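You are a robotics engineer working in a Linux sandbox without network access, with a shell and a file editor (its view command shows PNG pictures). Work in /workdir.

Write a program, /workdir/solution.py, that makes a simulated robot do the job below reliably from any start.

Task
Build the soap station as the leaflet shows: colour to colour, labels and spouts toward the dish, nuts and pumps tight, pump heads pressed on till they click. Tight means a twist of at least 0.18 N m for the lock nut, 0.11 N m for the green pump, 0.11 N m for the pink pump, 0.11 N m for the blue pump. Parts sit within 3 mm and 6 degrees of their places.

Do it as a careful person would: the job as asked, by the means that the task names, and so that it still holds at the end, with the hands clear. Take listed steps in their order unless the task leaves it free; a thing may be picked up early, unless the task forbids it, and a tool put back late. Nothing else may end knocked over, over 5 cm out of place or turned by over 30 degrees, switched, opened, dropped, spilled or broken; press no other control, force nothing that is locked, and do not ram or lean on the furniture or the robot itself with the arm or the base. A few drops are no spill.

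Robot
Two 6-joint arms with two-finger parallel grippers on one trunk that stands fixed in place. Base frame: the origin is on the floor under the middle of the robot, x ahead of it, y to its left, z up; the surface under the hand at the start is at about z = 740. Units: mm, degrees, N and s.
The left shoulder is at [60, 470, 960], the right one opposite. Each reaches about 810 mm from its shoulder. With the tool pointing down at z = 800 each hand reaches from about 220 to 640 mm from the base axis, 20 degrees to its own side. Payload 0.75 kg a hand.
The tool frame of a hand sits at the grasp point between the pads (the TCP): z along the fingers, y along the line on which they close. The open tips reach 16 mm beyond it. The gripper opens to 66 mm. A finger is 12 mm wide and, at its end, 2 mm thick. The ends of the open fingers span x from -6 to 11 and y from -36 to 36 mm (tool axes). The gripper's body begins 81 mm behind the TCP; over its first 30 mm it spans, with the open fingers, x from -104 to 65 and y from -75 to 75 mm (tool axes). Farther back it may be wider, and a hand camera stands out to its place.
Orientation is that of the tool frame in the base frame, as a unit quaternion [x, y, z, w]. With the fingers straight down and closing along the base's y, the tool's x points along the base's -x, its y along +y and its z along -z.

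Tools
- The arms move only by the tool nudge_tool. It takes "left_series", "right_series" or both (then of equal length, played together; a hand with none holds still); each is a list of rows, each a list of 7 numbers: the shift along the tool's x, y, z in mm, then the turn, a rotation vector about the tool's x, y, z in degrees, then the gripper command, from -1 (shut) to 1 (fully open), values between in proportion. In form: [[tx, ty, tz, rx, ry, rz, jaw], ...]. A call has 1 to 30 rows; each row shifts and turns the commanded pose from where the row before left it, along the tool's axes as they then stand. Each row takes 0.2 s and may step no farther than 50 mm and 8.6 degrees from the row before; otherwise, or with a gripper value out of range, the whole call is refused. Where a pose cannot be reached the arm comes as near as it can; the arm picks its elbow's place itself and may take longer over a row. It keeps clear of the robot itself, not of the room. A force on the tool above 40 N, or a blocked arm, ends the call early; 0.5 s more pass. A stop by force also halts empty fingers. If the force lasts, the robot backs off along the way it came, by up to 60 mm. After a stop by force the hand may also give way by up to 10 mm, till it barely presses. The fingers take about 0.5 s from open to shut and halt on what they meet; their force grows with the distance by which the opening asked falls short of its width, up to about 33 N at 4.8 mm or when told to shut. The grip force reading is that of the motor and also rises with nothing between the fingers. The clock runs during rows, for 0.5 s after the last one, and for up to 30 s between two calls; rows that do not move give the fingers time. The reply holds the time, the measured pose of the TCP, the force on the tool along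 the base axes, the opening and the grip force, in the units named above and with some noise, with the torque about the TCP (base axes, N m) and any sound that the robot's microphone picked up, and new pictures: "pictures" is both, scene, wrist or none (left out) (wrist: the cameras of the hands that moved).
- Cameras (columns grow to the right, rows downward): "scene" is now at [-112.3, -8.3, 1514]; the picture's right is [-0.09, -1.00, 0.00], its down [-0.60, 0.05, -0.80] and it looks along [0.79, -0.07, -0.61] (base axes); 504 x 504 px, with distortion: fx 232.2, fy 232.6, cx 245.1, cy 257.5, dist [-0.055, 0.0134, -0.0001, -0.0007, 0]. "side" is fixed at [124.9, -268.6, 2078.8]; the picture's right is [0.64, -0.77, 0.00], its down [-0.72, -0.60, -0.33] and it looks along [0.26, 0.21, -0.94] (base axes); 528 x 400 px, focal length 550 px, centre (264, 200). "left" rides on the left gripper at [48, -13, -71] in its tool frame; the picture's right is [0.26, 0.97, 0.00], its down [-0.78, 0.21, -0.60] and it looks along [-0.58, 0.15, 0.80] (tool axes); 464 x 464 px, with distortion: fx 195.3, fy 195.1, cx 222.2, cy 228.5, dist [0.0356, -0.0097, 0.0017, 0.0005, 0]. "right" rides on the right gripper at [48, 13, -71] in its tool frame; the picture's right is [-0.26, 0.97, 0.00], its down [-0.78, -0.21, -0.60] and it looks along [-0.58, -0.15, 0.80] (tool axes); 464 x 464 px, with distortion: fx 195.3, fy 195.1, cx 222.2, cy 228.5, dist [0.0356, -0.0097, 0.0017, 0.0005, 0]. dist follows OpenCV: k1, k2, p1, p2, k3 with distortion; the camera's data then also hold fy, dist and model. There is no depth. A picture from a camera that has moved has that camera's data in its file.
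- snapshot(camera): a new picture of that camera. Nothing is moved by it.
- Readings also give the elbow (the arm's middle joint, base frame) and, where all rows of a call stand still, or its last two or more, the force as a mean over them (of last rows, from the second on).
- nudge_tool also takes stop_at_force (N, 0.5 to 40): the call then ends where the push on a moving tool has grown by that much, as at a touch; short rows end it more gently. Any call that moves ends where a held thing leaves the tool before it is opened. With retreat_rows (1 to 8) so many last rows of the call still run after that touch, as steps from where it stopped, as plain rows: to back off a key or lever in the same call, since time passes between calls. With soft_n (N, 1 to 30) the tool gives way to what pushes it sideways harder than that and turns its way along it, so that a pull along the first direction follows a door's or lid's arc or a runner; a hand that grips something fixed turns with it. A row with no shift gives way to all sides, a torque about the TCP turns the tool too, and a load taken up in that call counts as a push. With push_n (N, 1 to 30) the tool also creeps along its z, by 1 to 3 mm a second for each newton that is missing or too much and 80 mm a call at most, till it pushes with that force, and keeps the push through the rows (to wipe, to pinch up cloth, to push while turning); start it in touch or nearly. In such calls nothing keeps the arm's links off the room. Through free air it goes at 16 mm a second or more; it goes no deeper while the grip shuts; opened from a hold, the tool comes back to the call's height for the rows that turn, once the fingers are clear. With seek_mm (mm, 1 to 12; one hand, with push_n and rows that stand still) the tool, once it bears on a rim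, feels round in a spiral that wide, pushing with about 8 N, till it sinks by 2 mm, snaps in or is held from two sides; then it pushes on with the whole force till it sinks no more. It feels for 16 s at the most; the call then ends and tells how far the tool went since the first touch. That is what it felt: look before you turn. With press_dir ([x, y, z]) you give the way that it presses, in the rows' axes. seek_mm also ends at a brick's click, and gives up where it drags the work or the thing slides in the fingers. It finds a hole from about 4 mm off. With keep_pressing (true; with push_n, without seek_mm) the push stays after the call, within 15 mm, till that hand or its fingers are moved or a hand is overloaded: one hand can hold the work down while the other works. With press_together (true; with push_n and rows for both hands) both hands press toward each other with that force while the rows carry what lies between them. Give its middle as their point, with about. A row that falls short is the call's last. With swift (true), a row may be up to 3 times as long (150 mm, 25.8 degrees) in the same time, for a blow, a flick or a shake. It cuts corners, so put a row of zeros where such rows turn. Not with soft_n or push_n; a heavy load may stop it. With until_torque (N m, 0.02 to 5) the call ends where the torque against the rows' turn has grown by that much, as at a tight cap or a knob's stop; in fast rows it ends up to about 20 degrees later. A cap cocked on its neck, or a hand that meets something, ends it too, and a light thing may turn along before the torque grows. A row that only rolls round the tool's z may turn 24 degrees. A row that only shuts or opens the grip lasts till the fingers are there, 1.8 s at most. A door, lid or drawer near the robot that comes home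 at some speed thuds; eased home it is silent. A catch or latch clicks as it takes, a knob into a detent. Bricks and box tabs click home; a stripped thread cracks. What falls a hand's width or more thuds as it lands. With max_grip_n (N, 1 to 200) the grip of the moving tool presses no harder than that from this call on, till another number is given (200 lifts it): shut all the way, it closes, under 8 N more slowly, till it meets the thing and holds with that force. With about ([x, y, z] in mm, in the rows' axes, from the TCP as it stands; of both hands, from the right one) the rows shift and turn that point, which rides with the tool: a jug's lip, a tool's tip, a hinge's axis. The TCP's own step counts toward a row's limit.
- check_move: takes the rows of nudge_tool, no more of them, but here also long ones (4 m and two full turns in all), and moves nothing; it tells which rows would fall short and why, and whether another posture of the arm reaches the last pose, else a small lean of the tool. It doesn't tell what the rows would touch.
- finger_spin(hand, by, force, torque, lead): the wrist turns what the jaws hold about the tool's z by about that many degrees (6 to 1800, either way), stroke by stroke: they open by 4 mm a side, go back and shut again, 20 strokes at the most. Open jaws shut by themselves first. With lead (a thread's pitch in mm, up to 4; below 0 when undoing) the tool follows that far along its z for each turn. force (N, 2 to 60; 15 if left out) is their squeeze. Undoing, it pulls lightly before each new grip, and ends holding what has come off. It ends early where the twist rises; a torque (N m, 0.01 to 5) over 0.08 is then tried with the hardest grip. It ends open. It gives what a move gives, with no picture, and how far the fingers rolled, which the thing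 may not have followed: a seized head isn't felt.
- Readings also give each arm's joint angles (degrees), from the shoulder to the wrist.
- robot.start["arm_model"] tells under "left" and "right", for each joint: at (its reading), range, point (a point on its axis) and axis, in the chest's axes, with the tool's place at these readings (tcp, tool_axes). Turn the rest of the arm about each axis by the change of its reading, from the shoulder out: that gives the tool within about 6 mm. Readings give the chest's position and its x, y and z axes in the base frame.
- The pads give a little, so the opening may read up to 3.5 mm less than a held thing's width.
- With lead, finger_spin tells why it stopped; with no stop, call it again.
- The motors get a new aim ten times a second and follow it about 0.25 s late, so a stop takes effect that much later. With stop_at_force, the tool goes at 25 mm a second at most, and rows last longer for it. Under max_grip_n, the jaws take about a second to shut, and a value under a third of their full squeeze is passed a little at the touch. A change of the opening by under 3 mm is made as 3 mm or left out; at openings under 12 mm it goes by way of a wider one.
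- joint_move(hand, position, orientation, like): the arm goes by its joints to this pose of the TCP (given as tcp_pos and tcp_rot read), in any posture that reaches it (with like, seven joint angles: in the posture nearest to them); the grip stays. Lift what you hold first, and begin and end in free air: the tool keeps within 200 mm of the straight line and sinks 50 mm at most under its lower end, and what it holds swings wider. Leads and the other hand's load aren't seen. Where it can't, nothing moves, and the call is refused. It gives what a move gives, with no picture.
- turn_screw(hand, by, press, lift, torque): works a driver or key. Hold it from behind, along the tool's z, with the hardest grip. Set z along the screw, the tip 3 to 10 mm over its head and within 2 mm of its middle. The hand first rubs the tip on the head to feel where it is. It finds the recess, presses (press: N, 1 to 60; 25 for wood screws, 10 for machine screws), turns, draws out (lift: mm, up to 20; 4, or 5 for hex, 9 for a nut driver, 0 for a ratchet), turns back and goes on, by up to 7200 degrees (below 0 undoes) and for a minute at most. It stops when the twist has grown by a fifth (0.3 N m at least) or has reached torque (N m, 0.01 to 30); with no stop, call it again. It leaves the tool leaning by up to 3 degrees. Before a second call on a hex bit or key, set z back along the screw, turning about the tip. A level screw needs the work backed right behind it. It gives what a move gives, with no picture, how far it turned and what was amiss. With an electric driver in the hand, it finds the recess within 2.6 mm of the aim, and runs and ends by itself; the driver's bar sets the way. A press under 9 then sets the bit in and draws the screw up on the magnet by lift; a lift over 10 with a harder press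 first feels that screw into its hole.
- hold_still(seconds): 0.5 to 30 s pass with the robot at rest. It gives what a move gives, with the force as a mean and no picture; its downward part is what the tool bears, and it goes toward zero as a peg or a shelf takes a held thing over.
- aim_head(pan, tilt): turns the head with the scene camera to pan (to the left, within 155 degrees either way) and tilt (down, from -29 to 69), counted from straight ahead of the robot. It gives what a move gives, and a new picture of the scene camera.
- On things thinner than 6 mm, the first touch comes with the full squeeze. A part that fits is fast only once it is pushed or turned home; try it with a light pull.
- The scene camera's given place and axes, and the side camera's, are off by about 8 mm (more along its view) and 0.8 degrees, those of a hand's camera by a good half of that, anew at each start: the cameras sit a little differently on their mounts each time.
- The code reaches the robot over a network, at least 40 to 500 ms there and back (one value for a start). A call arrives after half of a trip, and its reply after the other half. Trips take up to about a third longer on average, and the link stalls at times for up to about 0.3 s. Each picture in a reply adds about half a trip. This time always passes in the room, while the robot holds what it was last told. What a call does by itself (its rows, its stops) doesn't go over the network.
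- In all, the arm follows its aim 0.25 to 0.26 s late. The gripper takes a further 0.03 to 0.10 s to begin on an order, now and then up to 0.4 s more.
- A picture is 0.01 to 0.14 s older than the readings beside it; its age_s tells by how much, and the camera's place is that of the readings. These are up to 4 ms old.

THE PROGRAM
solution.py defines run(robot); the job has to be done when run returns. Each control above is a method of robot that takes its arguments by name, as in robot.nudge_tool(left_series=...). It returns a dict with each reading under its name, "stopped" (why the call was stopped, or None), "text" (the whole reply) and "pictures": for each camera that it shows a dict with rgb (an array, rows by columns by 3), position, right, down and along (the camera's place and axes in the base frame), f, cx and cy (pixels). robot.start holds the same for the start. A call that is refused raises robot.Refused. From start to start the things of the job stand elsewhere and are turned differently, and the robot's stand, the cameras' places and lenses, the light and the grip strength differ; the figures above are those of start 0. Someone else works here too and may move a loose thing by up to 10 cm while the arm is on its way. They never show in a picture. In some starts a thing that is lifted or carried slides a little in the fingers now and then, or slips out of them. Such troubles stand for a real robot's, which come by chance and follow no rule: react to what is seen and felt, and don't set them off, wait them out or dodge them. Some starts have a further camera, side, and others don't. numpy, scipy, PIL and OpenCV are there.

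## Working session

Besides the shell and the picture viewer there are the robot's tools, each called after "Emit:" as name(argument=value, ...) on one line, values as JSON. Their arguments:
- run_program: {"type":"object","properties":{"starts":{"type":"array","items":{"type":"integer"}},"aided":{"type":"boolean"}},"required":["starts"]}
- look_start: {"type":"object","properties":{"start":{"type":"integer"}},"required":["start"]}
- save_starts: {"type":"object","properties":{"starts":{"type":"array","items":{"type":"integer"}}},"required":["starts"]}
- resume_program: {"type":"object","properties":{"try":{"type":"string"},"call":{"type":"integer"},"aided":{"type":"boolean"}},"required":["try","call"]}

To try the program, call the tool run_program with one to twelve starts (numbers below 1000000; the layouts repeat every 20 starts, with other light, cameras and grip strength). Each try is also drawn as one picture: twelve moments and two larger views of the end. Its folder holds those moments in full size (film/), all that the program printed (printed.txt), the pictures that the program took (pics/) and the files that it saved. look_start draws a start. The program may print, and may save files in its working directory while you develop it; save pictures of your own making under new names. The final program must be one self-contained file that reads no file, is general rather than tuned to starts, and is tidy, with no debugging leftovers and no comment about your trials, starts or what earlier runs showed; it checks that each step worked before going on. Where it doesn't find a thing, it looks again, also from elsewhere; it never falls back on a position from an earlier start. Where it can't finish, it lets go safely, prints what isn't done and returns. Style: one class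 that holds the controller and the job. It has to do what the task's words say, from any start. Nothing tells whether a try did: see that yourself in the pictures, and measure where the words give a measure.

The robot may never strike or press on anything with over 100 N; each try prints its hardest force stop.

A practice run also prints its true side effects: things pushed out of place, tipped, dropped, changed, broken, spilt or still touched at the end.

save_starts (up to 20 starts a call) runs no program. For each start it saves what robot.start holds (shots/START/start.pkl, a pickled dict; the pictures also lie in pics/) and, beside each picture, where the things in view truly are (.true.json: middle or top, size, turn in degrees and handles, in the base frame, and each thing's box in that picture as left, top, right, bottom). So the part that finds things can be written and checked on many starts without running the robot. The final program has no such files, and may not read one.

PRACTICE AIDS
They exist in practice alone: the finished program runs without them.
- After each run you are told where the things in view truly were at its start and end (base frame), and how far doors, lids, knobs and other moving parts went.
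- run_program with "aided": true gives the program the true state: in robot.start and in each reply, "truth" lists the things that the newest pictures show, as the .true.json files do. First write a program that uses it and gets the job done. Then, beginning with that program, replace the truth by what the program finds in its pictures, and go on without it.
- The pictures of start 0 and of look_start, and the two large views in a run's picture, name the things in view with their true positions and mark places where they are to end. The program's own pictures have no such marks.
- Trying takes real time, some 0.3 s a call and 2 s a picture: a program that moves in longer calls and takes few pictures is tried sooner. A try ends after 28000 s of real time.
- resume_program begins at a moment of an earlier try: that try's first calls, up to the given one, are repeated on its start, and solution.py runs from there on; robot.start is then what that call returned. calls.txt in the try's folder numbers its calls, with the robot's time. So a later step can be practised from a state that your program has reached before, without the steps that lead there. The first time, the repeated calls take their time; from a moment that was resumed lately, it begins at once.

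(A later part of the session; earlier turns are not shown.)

```bash
cd /workdir && wc -l src/*.py && ls && cat src/h_job.py
```

```text
   122 src/a_geom.py
   291 src/b_vision.py
    84 src/b_xsearch.py
   133 src/c_things.py
   163 src/d_arm.py
   342 src/e_core.py
   206 src/f_handle.py
   166 src/g_fasten.py
   159 src/g_stand.py
   200 src/g_survey.py
   310 src/h_job.py
     2 src/z_run.py
  2178 total
a1.py
a2.py
a3.py
a4.py
a5.py
build.py
cal.pkl
dev.py
dev_tail.py
e1.py
ed.py
fake.py
fits.pkl
full.py
jf.py
jt.py
kin.py
m1.py
pics
q1.py
q10.py
q11.py
q12.py
q13.py
q14.py
q15.py
q2.py
q3.py
q4.py
q5.py
q6.py
q7.py
q8.py
q9.py
runs
shots
solution.py
src
src_025
src_026
src_027
src_028
src_033
start0
sv.py
t1.py
t10.py
t11.py
t12.py
t13.py
t14.py
t15.py
t16.py
t17.py
t18.py
t19.py
t2.py
t20.py
t21.py
t22.py
t23.py
t24.py
t25.py
t26.py
t27.py
t28.py
t29.py
t3.py
t30.py
t31.py
t32.py
t33.py
t34.py
t35.py
t36.py
t37.py
t38.py
t39.py
t4.py
t40.py
t41.py
t42.py
t43.py
t44.py
t5.py
t6.py
t7.py
t8.py
t9.py
tools.py
tr.py
tr.sh
v
x1.py
x10.py
x11.py
x12.py
x2.py
x3.py
x4.py
x5.py
x6.py
x7.py
x8.py
x9.py
    # ------------------------------------------------------------ the job

    def off_seat(self, thing, pose=None):
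        return untwist(inv(self.pose_of(self.things['stand']) @ thing.seat) @ (self.pose_of(thing) if pose is None else pose))

    def sits(self, thing, pose):
        """Whether a thing at this pose lies in its place on the stand, or ready to be screwed or pressed down there."""
        off, kind = self.off_seat(thing, pose), thing.kind
        turned = 0 if kind.rest else abs(off[5])
        rise = off[2] - kind.rest - 1.5 if kind.rest else off[2] + abs(off[4]) * RAD * thing.model.corners[:, 0].max()
        return norm(off[:2]) < (4 if kind.rest else 2.8) and rise < 3.2 and norm(off[3:5]) < 6 and turned < 5

    def free_spots(self, thing):
        """Poses in, between and just beside the trays in which a thing can rest with room round it."""
        points, spots = self.obstacles(thing), []
        rests = [rest for rest in thing.kind.poses if abs(place(rest, thing.model.corners)[:, 2].min()) < 1.5]
        low, high = sorted(tray.pose[1, 3] for tray in self.trays)
        for rest, _ in itertools.product(rests, range(1500)):
            x, y, yaw = self.rng.uniform((self.front + 45, low - 90, 0), (self.front + 285, high + 200, 360))
            spot = upright(x, y, self.floor_at((x, y, TABLE)), yaw) @ rest
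            if place(spot, thing.model.corners)[:, 0].min() > self.front + 30 and all(
                    gap_to(points, [(thing.model, shift(z=z) @ spot)], 14) >= 14 for z in (0, 35, 70)):
                spots.append(spot)
        if thing.parent is not None and thing.kind.lift < 50 and self.floor_at(thing.origin[:3, 3]) == TRAY_FLOOR:
            spots.append(thing.origin)
        if not spots:
            raise Trouble(f'there is no room for the {thing.name}')
        return np.array(spots)

    def plan_relay(self, thing, goals, arms, choice):
        """The best way to set a thing down, best in a tray, where it can be taken to one of the goals or at least stood up."""
        kind, start, spots = thing.kind, None if thing.parent else self.pose_of(thing), self.free_spots(thing)
        first, second = (np.array([grip.pose for grip in ways]) for ways in (choice, kind.grips))
        there = [(0 if start is None else self.awkwardness(arm, start @ first, 30))
                 + self.awkwardness(arm, spots[:, None] @ first, 30) for arm in arms]
        onward = [self.awkwardness(arm, spots[:, None] @ second, kind.lift) + np.minimum(
            self.awkwardness(arm, np.array(goals)[:, None] @ second, self.headroom(thing)).min(0),
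            [15 + grip.tilt ** 2 / 400 for grip in kind.grips]) for arm in self.arms]
        standing = [spot for spot in spots if spot[2, 2] > 0.7 > self.pose_of(thing)[2, 2]][:12]
        outside = 1.5 * np.array([self.floor_at(spot[:3, 3]) == TABLE for spot in spots])
        hopes, way = np.min(there, (0, 2)) + np.minimum(np.min(onward, (0, 2)), 30) + outside, Record(cost=np.inf)
        for k in itertools.takewhile(lambda k: hopes[k] < way.cost - 0.5, np.argsort(hopes)[:40]):
            other = self.plan(thing, start, [spots[k]], arms, choice)
            if other.cost < way.cost:
                further = self.plan(thing, spots[k], goals, self.arms).cost
                if further > 15 and standing:
                    further = min(further, 12 + self.plan(thing, spots[k], standing, self.arms).cost)
                other.cost += outside[k] + min(further, 30)
            way = min(way, other, key=lambda way: way.cost)
        return way

    def relay(self, thing, way):
        """Carries a thing to a free spot and sets it down."""
        def above(height):
            return shift(z=height) @ way.goal @ inv(thing.pose)

        if way.cost == np.inf:
            raise Trouble(f'the {thing.name} cannot be moved to a better place')
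        note('relay', thing.name, way.cost, way.arm.name, way.grip.tilt, way.grip.width, untwist(way.goal))
        arm = self.fetch(thing, way)
        self.see(self.travel(arm, above(30), look=True), thing)
        self.slide(arm, above(8), 8)
        self.lower(arm, (self.pose_of(arm) - above(0))[2, 3], 4, 2)
        self.see(self.release(arm, thing, None, way.goal, (3, 3, 3, 3, 3, 3)), thing)
        self.inspect(thing)

    def shoves(self, thing, arm, way):
        """The ways to push a thing along a heading with the shut fingers, as far as there is room for both."""
        skin, others, points = place(thing.pose, thing.model.skin), self.obstacles(thing), self.obstacles()
        spot = np.r_[place(thing.pose, 9 * Z)[:2], self.floor_at(thing.pose[:3, 3]) + 7]
        for yaw, tilt in itertools.product(bearing(way) + np.array([0, -25, 25]), (0, 20, 35, 42, 49)):
            tool, far = pinch(spot, yaw, tilt), 0
            while gap_to(skin, hand_at(tool, 0), 4) < 4:
                tool = shift(*-2 * way) @ tool
            cost = self.awkwardness(arm, tool[None], 30)[0] + self.hindrance(arm, tool, 0, points)
            while cost < 8 and far < 60 and gap_to(others, [(thing.model, shift(*way * far) @ thing.pose)], 0) > -2 and self.clearance(
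                    arm, self.joints_for(arm, shift(*way * (far + 7)) @ tool), others, 0, limit=2) >= 2:
                far += 3
            if far > 10:
                yield Record(arm=arm, tool=tool, way=way, far=far, cost=cost - far / 4)

    def shove(self, thing):
        """Pushes a thing that cannot be gripped where it lies to where it has more room."""
        arm, choice, best = self.nearest_arm(thing.pose[:3, 3]), [*thing.kind.grips, *thing.kind.makeshifts], Record(cost=np.inf)
        for angle in range(0, 360, 20):
            for push in sorted(self.shoves(thing, arm, heading(angle)), key=lambda push: push.cost)[:1]:
                end = shift(*push.way * push.far) @ thing.pose
                push.cost += min(self.plan(thing, end, [end], [arm], choice).cost, 25)
                note('shove?', angle, push.far, push.cost, push.tool[:3, 2])
                best = min(best, push, key=lambda push: push.cost)
        if best.cost == np.inf:
            raise Trouble(f'the {thing.name} cannot be got at')
        hold, arm.jaw = inv(thing.pose) @ best.tool, -1.0
        self.see(self.travel(arm, withdrawn(best.tool, 70), look=True), thing)
        self.steer(arm, lambda: withdrawn(thing.pose @ hold, 25), [thing], tolerance=1.5)
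        self.steer(arm, lambda: thing.pose @ hold, [thing], tolerance=1.5, tries=1)
        self.level(arm, best.tool[2, 3])
        start = self.pose_of(arm)
        self.slide(arm, shift(*best.way * (best.far + 4)) @ start, 5)
        self.slide(arm, start, 12)
        self.rise(arm, 70)
        self.search(thing.name, thing.pose[:3, 3] + best.way * best.far)

    def fetch(self, thing, way):
        if not way.arm.held:
            self.make_room(way.arm)
            self.take(way.arm, thing, way.grip)
        return way.arm

    @staticmethod
    def present_grip(arm):
        return Record(pose=inv(arm.held.pose), width=arm.width, tilt=0, cost=0, back=0)

    def put(self, step):
        """Carries a thing to its seat on the stand, or else prepares for that."""
        stand, thing = self.things['stand'], self.things[step.name]
        goals = [self.pose_of(stand) @ step.seat @ turn(Z, yaw) for yaw in range(0, 360, thing.model.period or 15)]
        if thing.parent is None:
            arms, choice, lying = self.arms, [*thing.kind.grips, *thing.kind.makeshifts], thing.pose[2, 2] < 0.7
            way = self.plan(thing, thing.pose, goals, arms)
        else:
            arms, choice, lying = [thing.parent], [self.present_grip(thing.parent)], False
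            way = self.plan(thing, None, goals, arms, choice) if step.tries % 2 else Record(cost=np.inf)
        detour = self.plan_relay(thing, goals, arms, choice) if way.cost > (4 if lying else DETOUR) else Record(cost=np.inf)
        if way.cost < min(detour.cost + (-3 if lying and step.tries < 4 else step.tries), 2 * DETOUR):
            note('plan', thing.name, way.cost, way.arm.name, way.grip.tilt)
            thing.seat = inv(self.pose_of(stand)) @ way.goal
            self.seat(self.fetch(thing, way), [self.things[name] for name in step.hosts])
        elif detour.cost == np.inf and thing.parent is None:
            self.shove(thing)
            step.costs = None
        elif detour.cost < 30 or step.stuck or lying or thing.parent:
            self.relay(thing, detour)
            step.stuck, step.costs = [], None
        else:
            note('stuck', thing.name)
            step.stuck.append(self.pose_of(stand))

    def seat(self, arm, hosts):
        """Brings the held thing over its seat, lowers it in and lets go."""
        stand, thing, kind = self.things['stand'], arm.held, arm.held.kind

        def above(height):
            offsets = [place(host.pose, host.model.corners[:, 2].max() * Z) - host.seat[:3, 3] for host in hosts]
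            aside = np.mean(offsets or [ORIGIN], 0) * (1, 1, 0)
            return shift(z=height) @ self.pose_of(stand) @ shift(*aside) @ thing.seat @ inv(thing.pose)

        tube = -thing.model.corners[:, 2].min()
        if self.watch(self.travel(arm, above(kind.entry + tube + 22), look=True), stand, *hosts, thing)[0].lost:
            raise Trouble('the stand is not where it was')
        if tube > 1:
            self.steer(arm, lambda: above(kind.entry + tube + 8), [stand, *hosts, thing], place(thing.pose, -tube * Z), 2)
            self.watch(self.slide(arm, above(kind.entry + tube - 25), 8, look=True), stand, *hosts, thing)
        clicks = self.clicks
        self.insert(arm, above, [stand, *hosts])
        if kind is KINDS['head']:
            self.bear_down(arm, thing, clicks)
        pose = inv(self.pose_of(stand)) @ above(0 if thing.clicked else kind.rest) @ thing.pose
        self.watch(self.release(arm, thing, stand, pose, kind.play), stand, thing)
        note('left', self.off_seat(thing))

    def view_stand(self, count, *things):
        """Pictures of the stand and of these things on it, each with the stand's pose in it."""
        stand, views = self.things['stand'], []
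        centre = place(self.pose_of(stand), 50 * Z)
        for view in self.look_round(self.nearest_arm(centre), centre, count, (230, 290)):
            fit = self.watch(view, stand, *things)[0]
            if fit.good:
                views.append(Record(**vars(view), stand=fit.pose))
        if len(views) < 2:
            raise Trouble('the stand is not where it was')
        return views

    def confirm(self, thing, views=()):
        """Compares a thing's place on the stand with other poses; if it clearly lies elsewhere, it counts as loose."""
        for again in (False, True):
            views = [*views, *self.view_stand(5)] if again or not views else views
            for view in views:
                view.pose = self.pose_of(self.things['stand']) @ inv(view.stand)
            home = fit_views(views, thing.model, self.pose_of(thing), thing.kind.play, self.bodies(thing))
            rival = fit_freely(views, thing.model, home.pose, self.bodies(thing))
            best = rival if rival.share > home.share + 0.09 else home
            note('confirm', thing.name, 'share %.2f' % home.share, self.off_seat(thing, home.pose), 'share %.2f' % rival.share, self.off_seat(thing, rival.pose))
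            if best.share > 0.45 and self.sits(thing, best.pose) or thing.twist or thing.clicked:
                return
        if best.share > thing.kind.plain:
            self.add_thing(thing.name, best.pose, (1, 1, 1, 1, 1, 2))
        else:
            self.search(thing.name, self.add_thing(thing.name, best.pose, np.ones(6)).pose[:3, 3], views)

    def done(self, step):
        thing = self.things[step.name]
        return thing.parent is self.things['stand'] and {
            'put': True, 'screw': self.tight(thing), 'press': thing.clicked, 'turn': abs(yaw_of(thing.pose)) < 2.5}[step.action]

    def pending(self):
        return [step for panel in self.panels for step in panel if not self.done(step)]

    def advance(self):
        """Works on the first step that is not done, with the stand where the arms reach best."""
        steps = self.pending()
        step, thing = steps[0], self.things[steps[0].name]
        stand = self.things['stand']
        astray = thing.parent is None and gap_to(place(thing.pose, thing.model.skin), [(stand.model, stand.pose)], 3) < 3
        for _ in range(0 if astray or any(arm.held for arm in self.arms) else 8):
            goal = self.best_place(steps)
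            if goal is None:
                break
            self.shift_stand(goal)
        if step.action == 'put':
            self.put(step)
        elif step.action == 'screw':
            self.screw(thing)
        elif step.action == 'press':
            self.press(thing, step.tries > 1)
        else:
            self.align(thing)

    def clear_hands(self):
        """After a mishap: opens the fingers that carry nothing, and raises the hands."""
        for arm in self.arms:
            self.relax(arm)
            if arm.held and arm.width < max(arm.span - 5, arm.span / 3):
                self.add_thing(arm.held.name, self.pose_of(arm.held), np.ones(6))
                arm.held = None
            if not arm.held and arm.jaw == -1 and arm.width > 3:
                self.set_jaws(arm, arm.width + 12)
            if self.pose_of(arm)[2, 3] < 940:
                self.rise(arm, 50 + 45 * (arm.held is not None and arm.held.kind.lift > 50))

    def recover(self, step):
        """Finds out how things are after a step went wrong."""
        self.clear_hands()
        stand, thing = self.things['stand'], self.things[step.name]
        self.inspect(stand)
        if thing.parent is stand:
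            self.confirm(thing)
        elif thing.parent is None:
            was, step.costs = thing.pose[:3, 3], None
            if norm(self.search(thing.name, was).pose[:3, 3] - was) < 5:
                thing.least = 0.36
        else:
            self.make_room(thing.parent)
            self.cov[np.ix_(thing.slot, thing.slot)] += 0.3 * self.slack(thing)
            for view in self.look_round(thing.parent, place(self.pose_of(stand), 22 * Z), 3):
                self.watch(view, stand, thing)

    def review(self, panel):
        """Looks at what a panel of the leaflet has added, and takes up again what is amiss."""
        things = [self.things[step.name] for step in panel if step.action == 'put']
        for thing in things:
            self.loosen(thing.slot, thing.kind.play)
        views = self.view_stand(3, *things)
        for thing in things:
            self.confirm(thing, views)
            if thing.name.endswith('bottle') and thing.parent and self.labels(thing, views)[0] < -0.5:
                if self.labels(thing, views + self.view_stand(5)).argmax():
                    self.find_label(self.add_thing(thing.name, self.pose_of(thing), np.ones(6)), views)

    def assemble(self):
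        for panel in self.panels:
            troubled, step = False, panel[0]
            while not all(step.checked for step in panel):
                step = step if troubled else next((step for step in panel if not self.done(step)), panel[-1])
                step.tries += not troubled
                if step.tries + step.mishaps > 20:
                    raise Trouble(f'the {step.name} was tried too often')
                try:
                    if troubled:
                        self.recover(step)
                    elif not self.done(step):
                        self.advance()
                    else:
                        self.review(panel)
                        for other in panel:
                            other.checked = self.done(other)
                    troubled = False
                    self.checkpoint(step.action + ' ' + step.name)
                except Trouble as trouble:
                    note('TROUBLE', trouble)
                    troubled, step.mishaps = True, step.mishaps + 1

    def prepare(self):
        self.survey()
        pumps = sorted(COLOURS, key=lambda colour: self.things[colour + ' pump'].pose[2, 2] < 0.7)
        self.panels, self.places = leaflet_steps(self.pockets, pumps), self.stand_places()
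        self.checkpoint('surveyed')

    def retire(self):
        """Sets down what a hand still holds, and takes the hands away from the work."""
        self.clear_hands()
        for arm in self.arms:
            if arm.held:
                self.relay(arm.held, self.plan_relay(arm.held, [arm.held.origin], [arm], [self.present_grip(arm)]))
        for arm in self.arms:
            self.park(arm)

    def work(self):
        for task in (self.prepare, self.assemble):
            try:
                task()
            except (Trouble, self.robot.Refused) as trouble:
                print('Stopped:', trouble)
                break
        try:
            self.retire()
        except (Trouble, self.robot.Refused) as trouble:
            print('The hands could not be cleared:', trouble)
        left = ', '.join(f'{step.action} {step.name}' for step in self.pending()) if self.panels else 'all of the job'
        print(f'Not done: {left}.' if left else 'The soap station is built.')
```

```bash
cd /workdir && cat src/f_handle.py src/g_stand.py
```

```text
    # ------------------------------------------------------------ choosing a grip

    def awkwardness(self, arm, tools, lift):
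        """For an array of tool poses: how hard it is to be there and lift mm higher."""
        usable, cost = (np.abs(tools[..., 2, 1]) < 0.6) & (tools[..., 2, 2] < -0.6), np.full(tools.shape[:-2], np.inf)
        tools = tools[usable]
        cost[usable] = np.maximum(*(effort(self.joints_for(arm, shift(z=z) @ tools)) for z in (0, lift)))
        cost[usable] += 2.1 * (1 + tools[:, 2, 2]) + 3 * tools[:, 2, 1] ** 2
        return cost

    def hindrance(self, arm, tool, width, firm, loose=np.zeros((0, 3)), back=0):
        """How much firm and loose things are in the way of hand and arm at a tool pose; open fingers may brush loose ones."""
        q = self.joints_for(arm, tool)
        if any(self.clearance(arm, q, points, width + spare, 1, laden=False) < -0.5 for points, spare in ((firm, 5), (loose, -2))):
            return np.inf
        return max(crowding(tool, width, firm, -1, back), crowding(tool, width, loose, -6, back))

    @staticmethod
    def dislike(thing, grip):
        """What a grip costs of itself, and for lying near those that have failed."""
        return grip.cost + 1.5 * sum(norm(grip.pose[:3, 3] - slip) < 15 for slip in thing.slips)

    @staticmethod
    def headroom(thing):
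        """How high over its seat a thing is brought before it goes in."""
        return thing.kind.entry + 20 - thing.model.corners[:, 2].min()

    def plan(self, thing, start, goals, arms, choice=None):
        """The best arm, grip and goal for taking a thing from the start pose (None: the hand) to one of the goals."""
        kind, known = thing.kind, {}
        light = [other for other in self.things.values() if other.kind and other.parent is None and other is not thing]
        firm = self.obstacles(thing, *light)
        loose = np.vstack([np.zeros((0, 3))] + [place(other.pose, other.model.skin) for other in light])
        choice = choice or kind.grips
        poses, own = np.array([grip.pose for grip in choice]), np.array([self.dislike(thing, grip) for grip in choice])
        costs = np.array([own + (0 if start is None else self.awkwardness(arm, start @ poses, kind.lift))
                          + self.awkwardness(arm, np.array(goals)[:, None] @ poses, self.headroom(thing)) for arm in arms])
        best = Record(cost=np.inf)
        for index in np.argsort(costs, None):
            a, s, g = np.unravel_index(index, costs.shape)
            cost = costs[a, s, g]
            if cost >= best.cost:
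                break
            for tool in (pose @ poses[g] for pose in (start, goals[s]) if pose is not None):
                key = a, (tool.round(2) + 0.0).tobytes()
                if key not in known and cost < best.cost:
                    known[key] = self.hindrance(arms[a], tool, choice[g].width, firm, loose, choice[g].back)
                cost += known.get(key, 0)
            if cost < best.cost:
                best = Record(cost=cost, arm=arms[a], grip=choice[g], goal=goals[s])
        return best

    # ------------------------------------------------------------ taking and putting

    def miss(self, arm, goal):
        """How far the fingertips, or the foot of what they hold, lie to the side of where they would at goal."""
        points = np.array([(0, -20, TIP), (0, 20, TIP)])
        if arm.held:
            corners = arm.held.model.corners
            points = place(arm.held.pose, corners[corners[:, 2] < corners[:, 2].min() + 1])
        return norm((place(self.pose_of(arm), points) - place(goal, points))[:, :2], axis=1).max()

    def trim(self, arm, goal, point):
        """The joint angles that take out a small error at a point of the tool with the wrist alone."""
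        tool = self.pose_of(arm)
        there = shift(*-place(tool, point))
        motion = adjoint(there @ arm.base) @ jacobian(ORIGIN, arm.q + arm.offset)
        error = untwist(there @ goal @ inv(there @ tool))
        rows = np.diag([1, 1, 0, 0.3, 0.3, 1])
        return arm.q + np.r_[0, 0, 0, np.linalg.lstsq(rows @ motion[:, 3:], rows @ error, rcond=None)[0]]

    def steer(self, arm, goal, watch, point=TIP * Z, tolerance=0.6, tries=4, leeway=np.inf):
        """Brings the tool to goal(), which follows the estimate, looking at the watched things after each move.

        leeway is how far it may go sideways once it is down at the goal's height.
        """
        for _ in range(tries):
            if abs(self.pose_of(arm)[2, 3] - goal()[2, 3]) < 12 and self.miss(arm, goal()) > leeway:
                raise Trouble('the work has shifted under the hand')
            error = untwist(inv(self.pose_of(arm) @ shift(*point)) @ goal() @ shift(*point))
            if norm(error[:3]) > 2.5 or norm(error[3:]) > 1.5:
                self.slide(arm, goal(), 15)
            view = self.follow(arm, [self.trim(arm, goal(), point)], look=True)
            fits = self.watch(view, *watch)
            if self.miss(arm, goal()) < tolerance:
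                break
        return fits

    def lower(self, arm, depth, pace=6.0, push=None):
        """Goes straight down, and tells how far it fell short."""
        goal = shift(z=-depth) @ self.pose_of(arm)
        self.slide(arm, goal, pace, push=None if push is None else -push * Z)
        return self.pose_of(arm)[2, 3] - goal[2, 3]

    def grasp(self, arm, thing, grip):
        """Grips a thing where it is, and tells its pose in the hand."""
        def above(height):
            return withdrawn(self.pose_of(thing) @ grip.pose, height, grip.back)

        def height():
            return self.pose_of(arm)[2, 3] - above(0)[2, 3]

        tip, points = place(above(0), TIP * Z), self.obstacles()
        clear = grip.back or np.clip(points[norm((points - tip)[:, :2], axis=1) < 45, 2].max() - tip[2] + 8, 20, 90)
        arm.jaw = float(min((grip.width + 20) / 33 - 1, 1))
        view = self.travel(arm, above(clear + 25), look=True)
        if not self.see(view, thing, thing.least).good:
            raise Trouble(f'the {thing.name} is not where it was')
        if not self.steer(arm, lambda: above(clear), [thing], tolerance=1.5)[0].good:
            raise Trouble(f'the {thing.name} has moved')
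        spare = gap_to(self.obstacles(thing), hand_at(above(0), grip.width), 14)
        self.set_jaws(arm, grip.width + np.clip(1.3 * spare, 7, 18))
        self.steer(arm, lambda: above(0), [thing], tolerance=1.0, tries=2, leeway=9)
        if abs(height()) > 1:
            self.lower(arm, height())
        self.set_jaws(arm, 0)
        note('gripped', thing.name, arm.width, 'of', grip.width, untwist(inv(self.pose_of(arm)) @ above(0)))
        if not -4.5 < arm.width - grip.width < 2:
            thing.slips.append(grip.pose[:3, 3])
            raise Trouble(f'the {thing.name} is not in the fingers')
        slip = untwist(inv(self.pose_of(arm)) @ above(0)) * (1, 0, 1, 0, 1, 0)
        return twist(slip) @ inv(grip.pose)

    def take(self, arm, thing, grip):
        held, thing.origin = self.grasp(arm, thing, grip), self.pose_of(thing)
        self.assume(thing, arm, held, (0.5, 0.3, 0.4, 0.6, 0.8, 1.2), grip.pose)
        self.loosen(arm.slot[:6], 0.05)
        arm.held, arm.span = thing, arm.width
        self.see(self.lift(arm), thing)

    def lift(self, arm):
        """Raises the held thing from its place, first drawing it out from under whatever lies over it."""
        thing, tool = arm.held, self.pose_of(arm)
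        points = self.obstacles(thing)

        def room(aside):
            way = [aside * share + 8 * Z for share in (0.3, 0.6, 1)] + [aside + z * Z for z in np.linspace(25, thing.kind.lift, 5)]
            postures = self.joints_for(arm, np.array([shift(*move) @ tool for move in way]))
            gaps = [self.clearance(arm, q, points, arm.width, 8) for q in postures]
            return min(gaps) + np.mean(gaps) - norm(aside) / 100 - effort(postures).max()

        if self.pose_of(thing)[2, 2] < 0.7:
            aside = max([ORIGIN] + [heading(yaw) * far for far in (35, 70) for yaw in range(0, 360, 30)], key=room)
            note('lift', aside, room(aside))
            self.slide(arm, shift(*0.3 * aside + 8 * Z) @ tool, 6)
            tool = shift(*aside) @ tool
            self.slide(arm, shift(z=8) @ tool, 10)
        return self.slide(arm, shift(z=thing.kind.lift) @ tool, 12, look=True)

    def release(self, arm, thing, parent, pose, sigmas):
        """Opens the fingers and draws the hand up, clear of the thing."""
        self.assume(thing, parent, pose, sigmas)
        arm.held = None
        self.set_jaws(arm, arm.width + 12)
        return self.slide(arm, shift(z=40) @ self.pose_of(arm), 12, look=True)

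    def sink(self, arm, goal, point, depth):
        """One step down that may meet something, the wrist first taking out the sideways error."""
        trimmed = self.trim(arm, goal, point)
        below = self.tool_at(arm, trimmed)
        below[2, 3] = self.pose_of(arm)[2, 3] - depth
        self.follow(arm, [trimmed, *self.line(arm, self.tool_at(arm, trimmed), below, 3)], push=ORIGIN)

    def seek(self, arm):
        """Lets the hand feel round for the opening."""
        down = [float(v) for v in inv(self.pose_of(arm))[:3, :3] @ -Z]
        self.play(arm, [arm.aim], may_stop=True, push_n=5, seek_mm=4, press_dir=down)
        arm.aim = arm.q
        self.relax(arm)

    def insert(self, arm, above, watch):
        """Sets the held thing into its opening; above(height) is the tool's pose with it that high over its seat.

        Where it catches, it is drawn back a little and tried again somewhat to the side.
        """
        thing, kind = arm.held, arm.held.kind
        foot, hover, inside = thing.pose[:3, 3], kind.entry + 5, max(kind.entry - 9, (kind.entry + 3 * kind.rest) / 4)

        def offset():
            return place(self.pose_of(arm), foot) - place(above(0), foot)

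        for attempt in range(4 if kind.seeks else 8):
            aside, stalls = shift(*heading(137 * attempt) * 0.8 * np.sqrt(attempt % 5)), 0
            self.steer(arm, lambda: aside @ above(hover), [*watch, thing], foot, tries=3)
            note('hover', self.off_seat(thing))
            while stalls < 3 and offset()[2] > inside:
                before = offset()[2]
                self.sink(arm, aside @ above(before), foot, 3.5)
                stalls += before - offset()[2] < 1.2
                note('sunk', self.off_seat(thing))
            for sought in range(kind.seeks + 1):
                before, leeway = offset()[2], 1.5 * (sought > 0) * (not kind.rest)
                if sought:
                    self.seek(arm)
                    note('sought', self.off_seat(thing))
                if offset()[2] <= max(inside + 1, kind.home) + leeway:
                    self.slide(arm, shift(*offset()[:2]) @ above(min(kind.rest, offset()[2])), 5, push=-2 * Z)
                    note('down', self.off_seat(thing))
                if offset()[2] <= kind.home + leeway:
                    return
                if sought and before - offset()[2] < 1:
                    break
            level = offset()[2]
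            hover, inside = min(level if attempt % 3 < 2 else np.inf, kind.entry) + 5, min(inside, max(level - 4, kind.home))
            self.slide(arm, above(hover + 3), 6)
        raise Trouble(f'the {thing.name} does not go in')
    # ------------------------------------------------------------ bringing the stand within reach

    def on_stand(self):
        return [thing for thing in self.things.values() if thing.parent is self.things['stand']]

    def free_for_stand(self, poses, gap):
        """Which of these poses leave the stand on the table between the trays, and gap mm from everything."""
        stand = self.things['stand']
        points = np.unique((self.obstacles(stand, *self.on_stand())[:, :2] / 4).round(), axis=0) * 4
        free = []
        for pose in poses:
            near = points[(np.abs(points - pose[:2, 3]) < 150).all(1)]
            outside = np.abs((near - pose[:2, 3]) @ pose[:2, :2]) - STAND_HALF
            free.append((outside.max(1) > gap).all() and pose[0, 3] - np.abs(pose[0, :2]) @ STAND_HALF > self.front)
        return np.array(free)

    def stand_places(self):
        low, high = sorted(tray.pose[1, 3] for tray in self.trays)
        poses = np.array([upright(self.front + depth + np.abs(heading(yaw)[:2]) @ STAND_HALF, y, TABLE, yaw)
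                          for yaw in range(0, 360, 15) for depth in (10, 28, 50, 75, 105, 140) for y in np.arange(low + 180, high - 180, 9)])
        return poses[self.free_for_stand(poses, 9)]

    def foresee(self, step):
        """For each grip: how hard it will be for each arm to take a step's thing, and how crowded its seat will be."""
        thing, stand = self.things[step.name], self.things['stand']
        steps = list(itertools.takewhile(lambda other: other is not step, itertools.chain(*self.panels)))
        built = np.vstack([stand.model.skin] + [place(other.seat, model_of(other.name).skin) for other in steps if other.action == 'put'])
        others = self.obstacles(thing, stand, *(self.things[other.name] for other in steps))
        tools = self.pose_of(thing) @ np.array([grip.pose for grip in thing.kind.grips])
        taking = np.array([[grip.cost for grip in thing.kind.grips] + self.awkwardness(arm, tools, thing.kind.lift) for arm in self.arms])
        others = others[norm(others - self.pose_of(thing)[:3, 3], axis=1) < 250]
        for g in np.flatnonzero(taking.min(0) < 7):
            taking[:, g] += crowding(tools[g], thing.kind.grips[g].width, others)
        seats = [step.seat @ turn(Z, yaw) for yaw in ((0, 180) if thing.model.period == 180 else (0,))]
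        putting = [(g, seat @ grip.pose, crowding(seat @ grip.pose, grip.width, built))
                   for g, grip in enumerate(thing.kind.grips) for seat in seats if abs(grip.tilt) <= 50]
        return Record(tools=tools, taking=taking, putting=[way for way in putting if way[2] < np.inf])

    def reach_costs(self, step, poses):
        """How hard a step is with the stand at each of these poses, its posts and bottles in the way of the hand."""
        if step.action != 'put':
            return np.min([way.cost for way in self.accesses((poses @ step.seat)[:, :3, 3], step.action)], 0)
        thing, step.outlook = self.things[step.name], step.outlook or self.foresee(step)
        tilts = np.array([grip.tilt for grip in thing.kind.grips])
        row = np.array([(x, ROW, z, 1) for x in np.linspace(*POSTS, 5) for z in (60, 90, 119)])
        row, costs = (poses @ row.T)[:, :3].transpose(0, 2, 1).reshape(-1, 3), np.full(len(poses), np.inf)
        for arm, reach in zip(self.arms, step.outlook.taking):
            taking = np.tile(reach[:, None], len(poses))
            for g in np.flatnonzero(reach < 7):
                gap = distances(PALM.planes, place(inv(step.outlook.tools[g]), row)).reshape(len(poses), -1).min(1)
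                taking[g] += np.where(gap < 8, np.inf, 2 * (gap < 14))
            if thing.model.period == 0:
                taking = np.array([taking[tilts == tilt].min(0) for tilt in tilts])
            if thing.model.size < 70:
                taking = np.minimum(taking, DETOUR)
            for g, tool, crowded in step.outlook.putting:
                if taking[g].min() <= DETOUR:
                    costs = np.minimum(costs, taking[g] + crowded + self.awkwardness(arm, poses @ tool, self.headroom(thing)))
        return costs

    def best_place(self, steps):
        """Where the stand should be for the first of these steps; None: here.

        It is to be moved seldom and early, and to be turned little once the bottles are in.
        """
        poses = np.array([self.pose_of(self.things['stand']), *self.places])
        extra = 0.3 * (poses[:, 0, 3] - np.abs(poses[:, 0, :2]) @ STAND_HALF < self.front + 20)
        extra[1:] += np.where(self.free_for_stand(self.places, 6), 0.05, np.inf)
        yaws = bearing(poses[:, :2, 0].T)
        turns, total, moves = np.abs(wrap(yaws[:, None] - yaws)), np.zeros(len(poses)), np.zeros((len(poses), 1))
        light = [step for panel in self.panels[:2] for step in panel] + self.panels[2][:1]
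        for later, step in enumerate(reversed(steps)):
            if step.costs is None:
                step.outlook = None
                step.costs = self.reach_costs(step, self.places)
            costs = np.r_[self.reach_costs(step, poses[:1]), step.costs]
            for pose in step.stuck:
                costs[norm((poses - pose)[:, :2] @ (120, 0, 0, 1), axis=1) < 35] = np.inf
            total = np.minimum(costs, 1000) + extra + (moves + total).min(1)
            moves = (6 + turns / 100 if any(step is other for other in light) else 10 + turns / 8) - 0.05 * later
            np.fill_diagonal(moves, 0)
        best = (moves[0] + total).argmin()
        return poses[best] if best else None

    def stand_routes(self, start, goal):
        """The clearest ways for the stand, each as an array of poses, that turn it where there is room for it."""
        middle, turning = np.mean([tray.pose[1, 3] for tray in self.trays]), wrap(yaw_of(goal) - yaw_of(start))
        bends = [[(self.front + depth, middle + aside, share) for share in (0, 1)] for depth in (110, 138, 165) for aside in (0, -15, 15)]
        routes = []
        for bend, angle in itertools.product([[], *bends], [turning, turning - 360 * np.sign(turning)][:1 + (abs(turning) > 140)]):
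            stops = np.array([(*start[:2, 3], 0), *bend, (*goal[:2, 3], 1)]) * (1, 1, angle) + (0, 0, yaw_of(start))
            ways = [np.linspace(a, b, int(norm((b - a) / (6, 6, 3))) + 2)[1:] for a, b in zip(stops, stops[1:])]
            routes.append(np.array([upright(x, y, TABLE, yaw) for x, y, yaw in np.vstack(ways)]))
        blocked = [np.sum(~self.free_for_stand(route, 4)) for route in routes]
        return [route for route, count in zip(routes, blocked) if count == min(blocked)]

    def plan_shift(self, goal):
        """The best arm, grip and way for dragging the stand toward a pose, as far as the arm can follow well bent."""
        stand, options = self.things['stand'], []
        start, points, others = self.pose_of(stand), self.obstacles(), self.obstacles(stand, *self.on_stand())
        bottles = [thing for thing in self.on_stand() if thing.kind is KINDS['bottle']]
        choice = STAND_GRIPS + [grip for bottle in bottles for grip in grips(43.7, 74, LENGTHWISE, bottle.pose[:2, 3], cost=1.5)]
        routes = self.stand_routes(start, goal)

        def strains(arm, tools):
            return self.awkwardness(arm, tools, 10) + (np.maximum(66 - self.joints_for(arm, tools)[:, 2], 0) / 7) ** 2

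        for arm, grip in itertools.product(self.arms, choice):
            first = strains(arm, np.array([start @ grip.pose]))[0]
            if first < 10:
                first += self.hindrance(arm, start @ grip.pose, grip.width, points)
            for route in routes if first < 10 else ():
                costs = np.maximum.accumulate(strains(arm, route @ grip.pose))
                count = np.sum(costs < max(6, first + 0.5))
                if count:
                    cost = self.dislike(stand, grip) + max(first, costs[count - 1])
                    cost += 0.03 * count + 0.3 * (len(route) - count) + 4 * (count < len(route))
                    options.append(Record(cost=cost, arm=arm, grip=grip, route=route[:count]))
        for way in sorted(options, key=lambda way: way.cost):
            postures = self.joints_for(way.arm, way.route[::-5] @ way.grip.pose)
            if all(self.clearance(way.arm, q, others, way.grip.width + 8, limit=4) >= 4 for q in postures):
                return way
        raise Trouble('the stand cannot be moved')

    def haul(self, arm, hold, poses, friction):
        """Slides the gripped stand through these poses, pulling against its friction (N); tells how far it then lags."""
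        def feet():
            return place(self.pose_of(arm) @ inv(hold), STAND_FEET)

        loads, track = [], [feet(), *(place(pose, STAND_FEET) for pose in poses)]
        for pose, before, after in zip(poses, track, track[1:]):
            ways = unit((after - before) * (1, 1, 0))
            forces = (friction * ways - 1.5 * Z) / 4
            loads.append((forces.sum(0), np.cross(after - (pose @ hold)[:3, 3], friction / 4 * ways).sum(0)))
        self.follow(arm, self.joints_for(arm, poses @ hold), loads=loads, may_stop=True)
        note('hauled', round(friction, 1), untwist(inv(poses[-1]) @ self.pose_of(arm) @ inv(hold)), arm.q[2].round(), arm.width, self.reply[arm.name + '_force'])
        return ((track[-1] - feet()) * ways).sum(1).mean()

    def shift_stand(self, goal):
        """Drags the stand toward a pose, as far as one grip allows."""
        stand, way = self.things['stand'], self.plan_shift(goal)
        arm, friction = way.arm, 3.5
        note('drag', arm.name, way.grip.tilt, way.grip.width, way.grip.pose[:2, 3], len(way.route), untwist(self.pose_of(stand)), untwist(way.route[-1]), untwist(goal))
        self.make_room(arm)
        hold, span = inv(self.grasp(arm, stand, way.grip)), arm.width
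        for poses in np.array_split(way.route, len(way.route) // 8 + 1) + [way.route[-1:]] * 3:
            if apart(self.pose_of(arm) @ inv(hold), way.route[-1]) < 5:
                break
            friction = np.clip(friction + 0.1 * self.haul(arm, hold, poses, friction), 1, 8)
            if self.reply['stopped'] or abs(arm.width - span) > 4:
                stand.slips.append(way.grip.pose[:3, 3])
                break
        end = self.pose_of(arm) @ inv(hold)
        self.assume(stand, None, upright(*end[:2, 3], TABLE, yaw_of(end)), (4, 4, 0.3, 0.1, 0.1, 3))
        self.relax(arm)
        self.set_jaws(arm, arm.width + 12 * (arm.width > 5))
        self.see(self.rise(arm, 70, look=True), stand)
        self.inspect(stand)
        note('dragged', untwist(self.pose_of(stand)))
```

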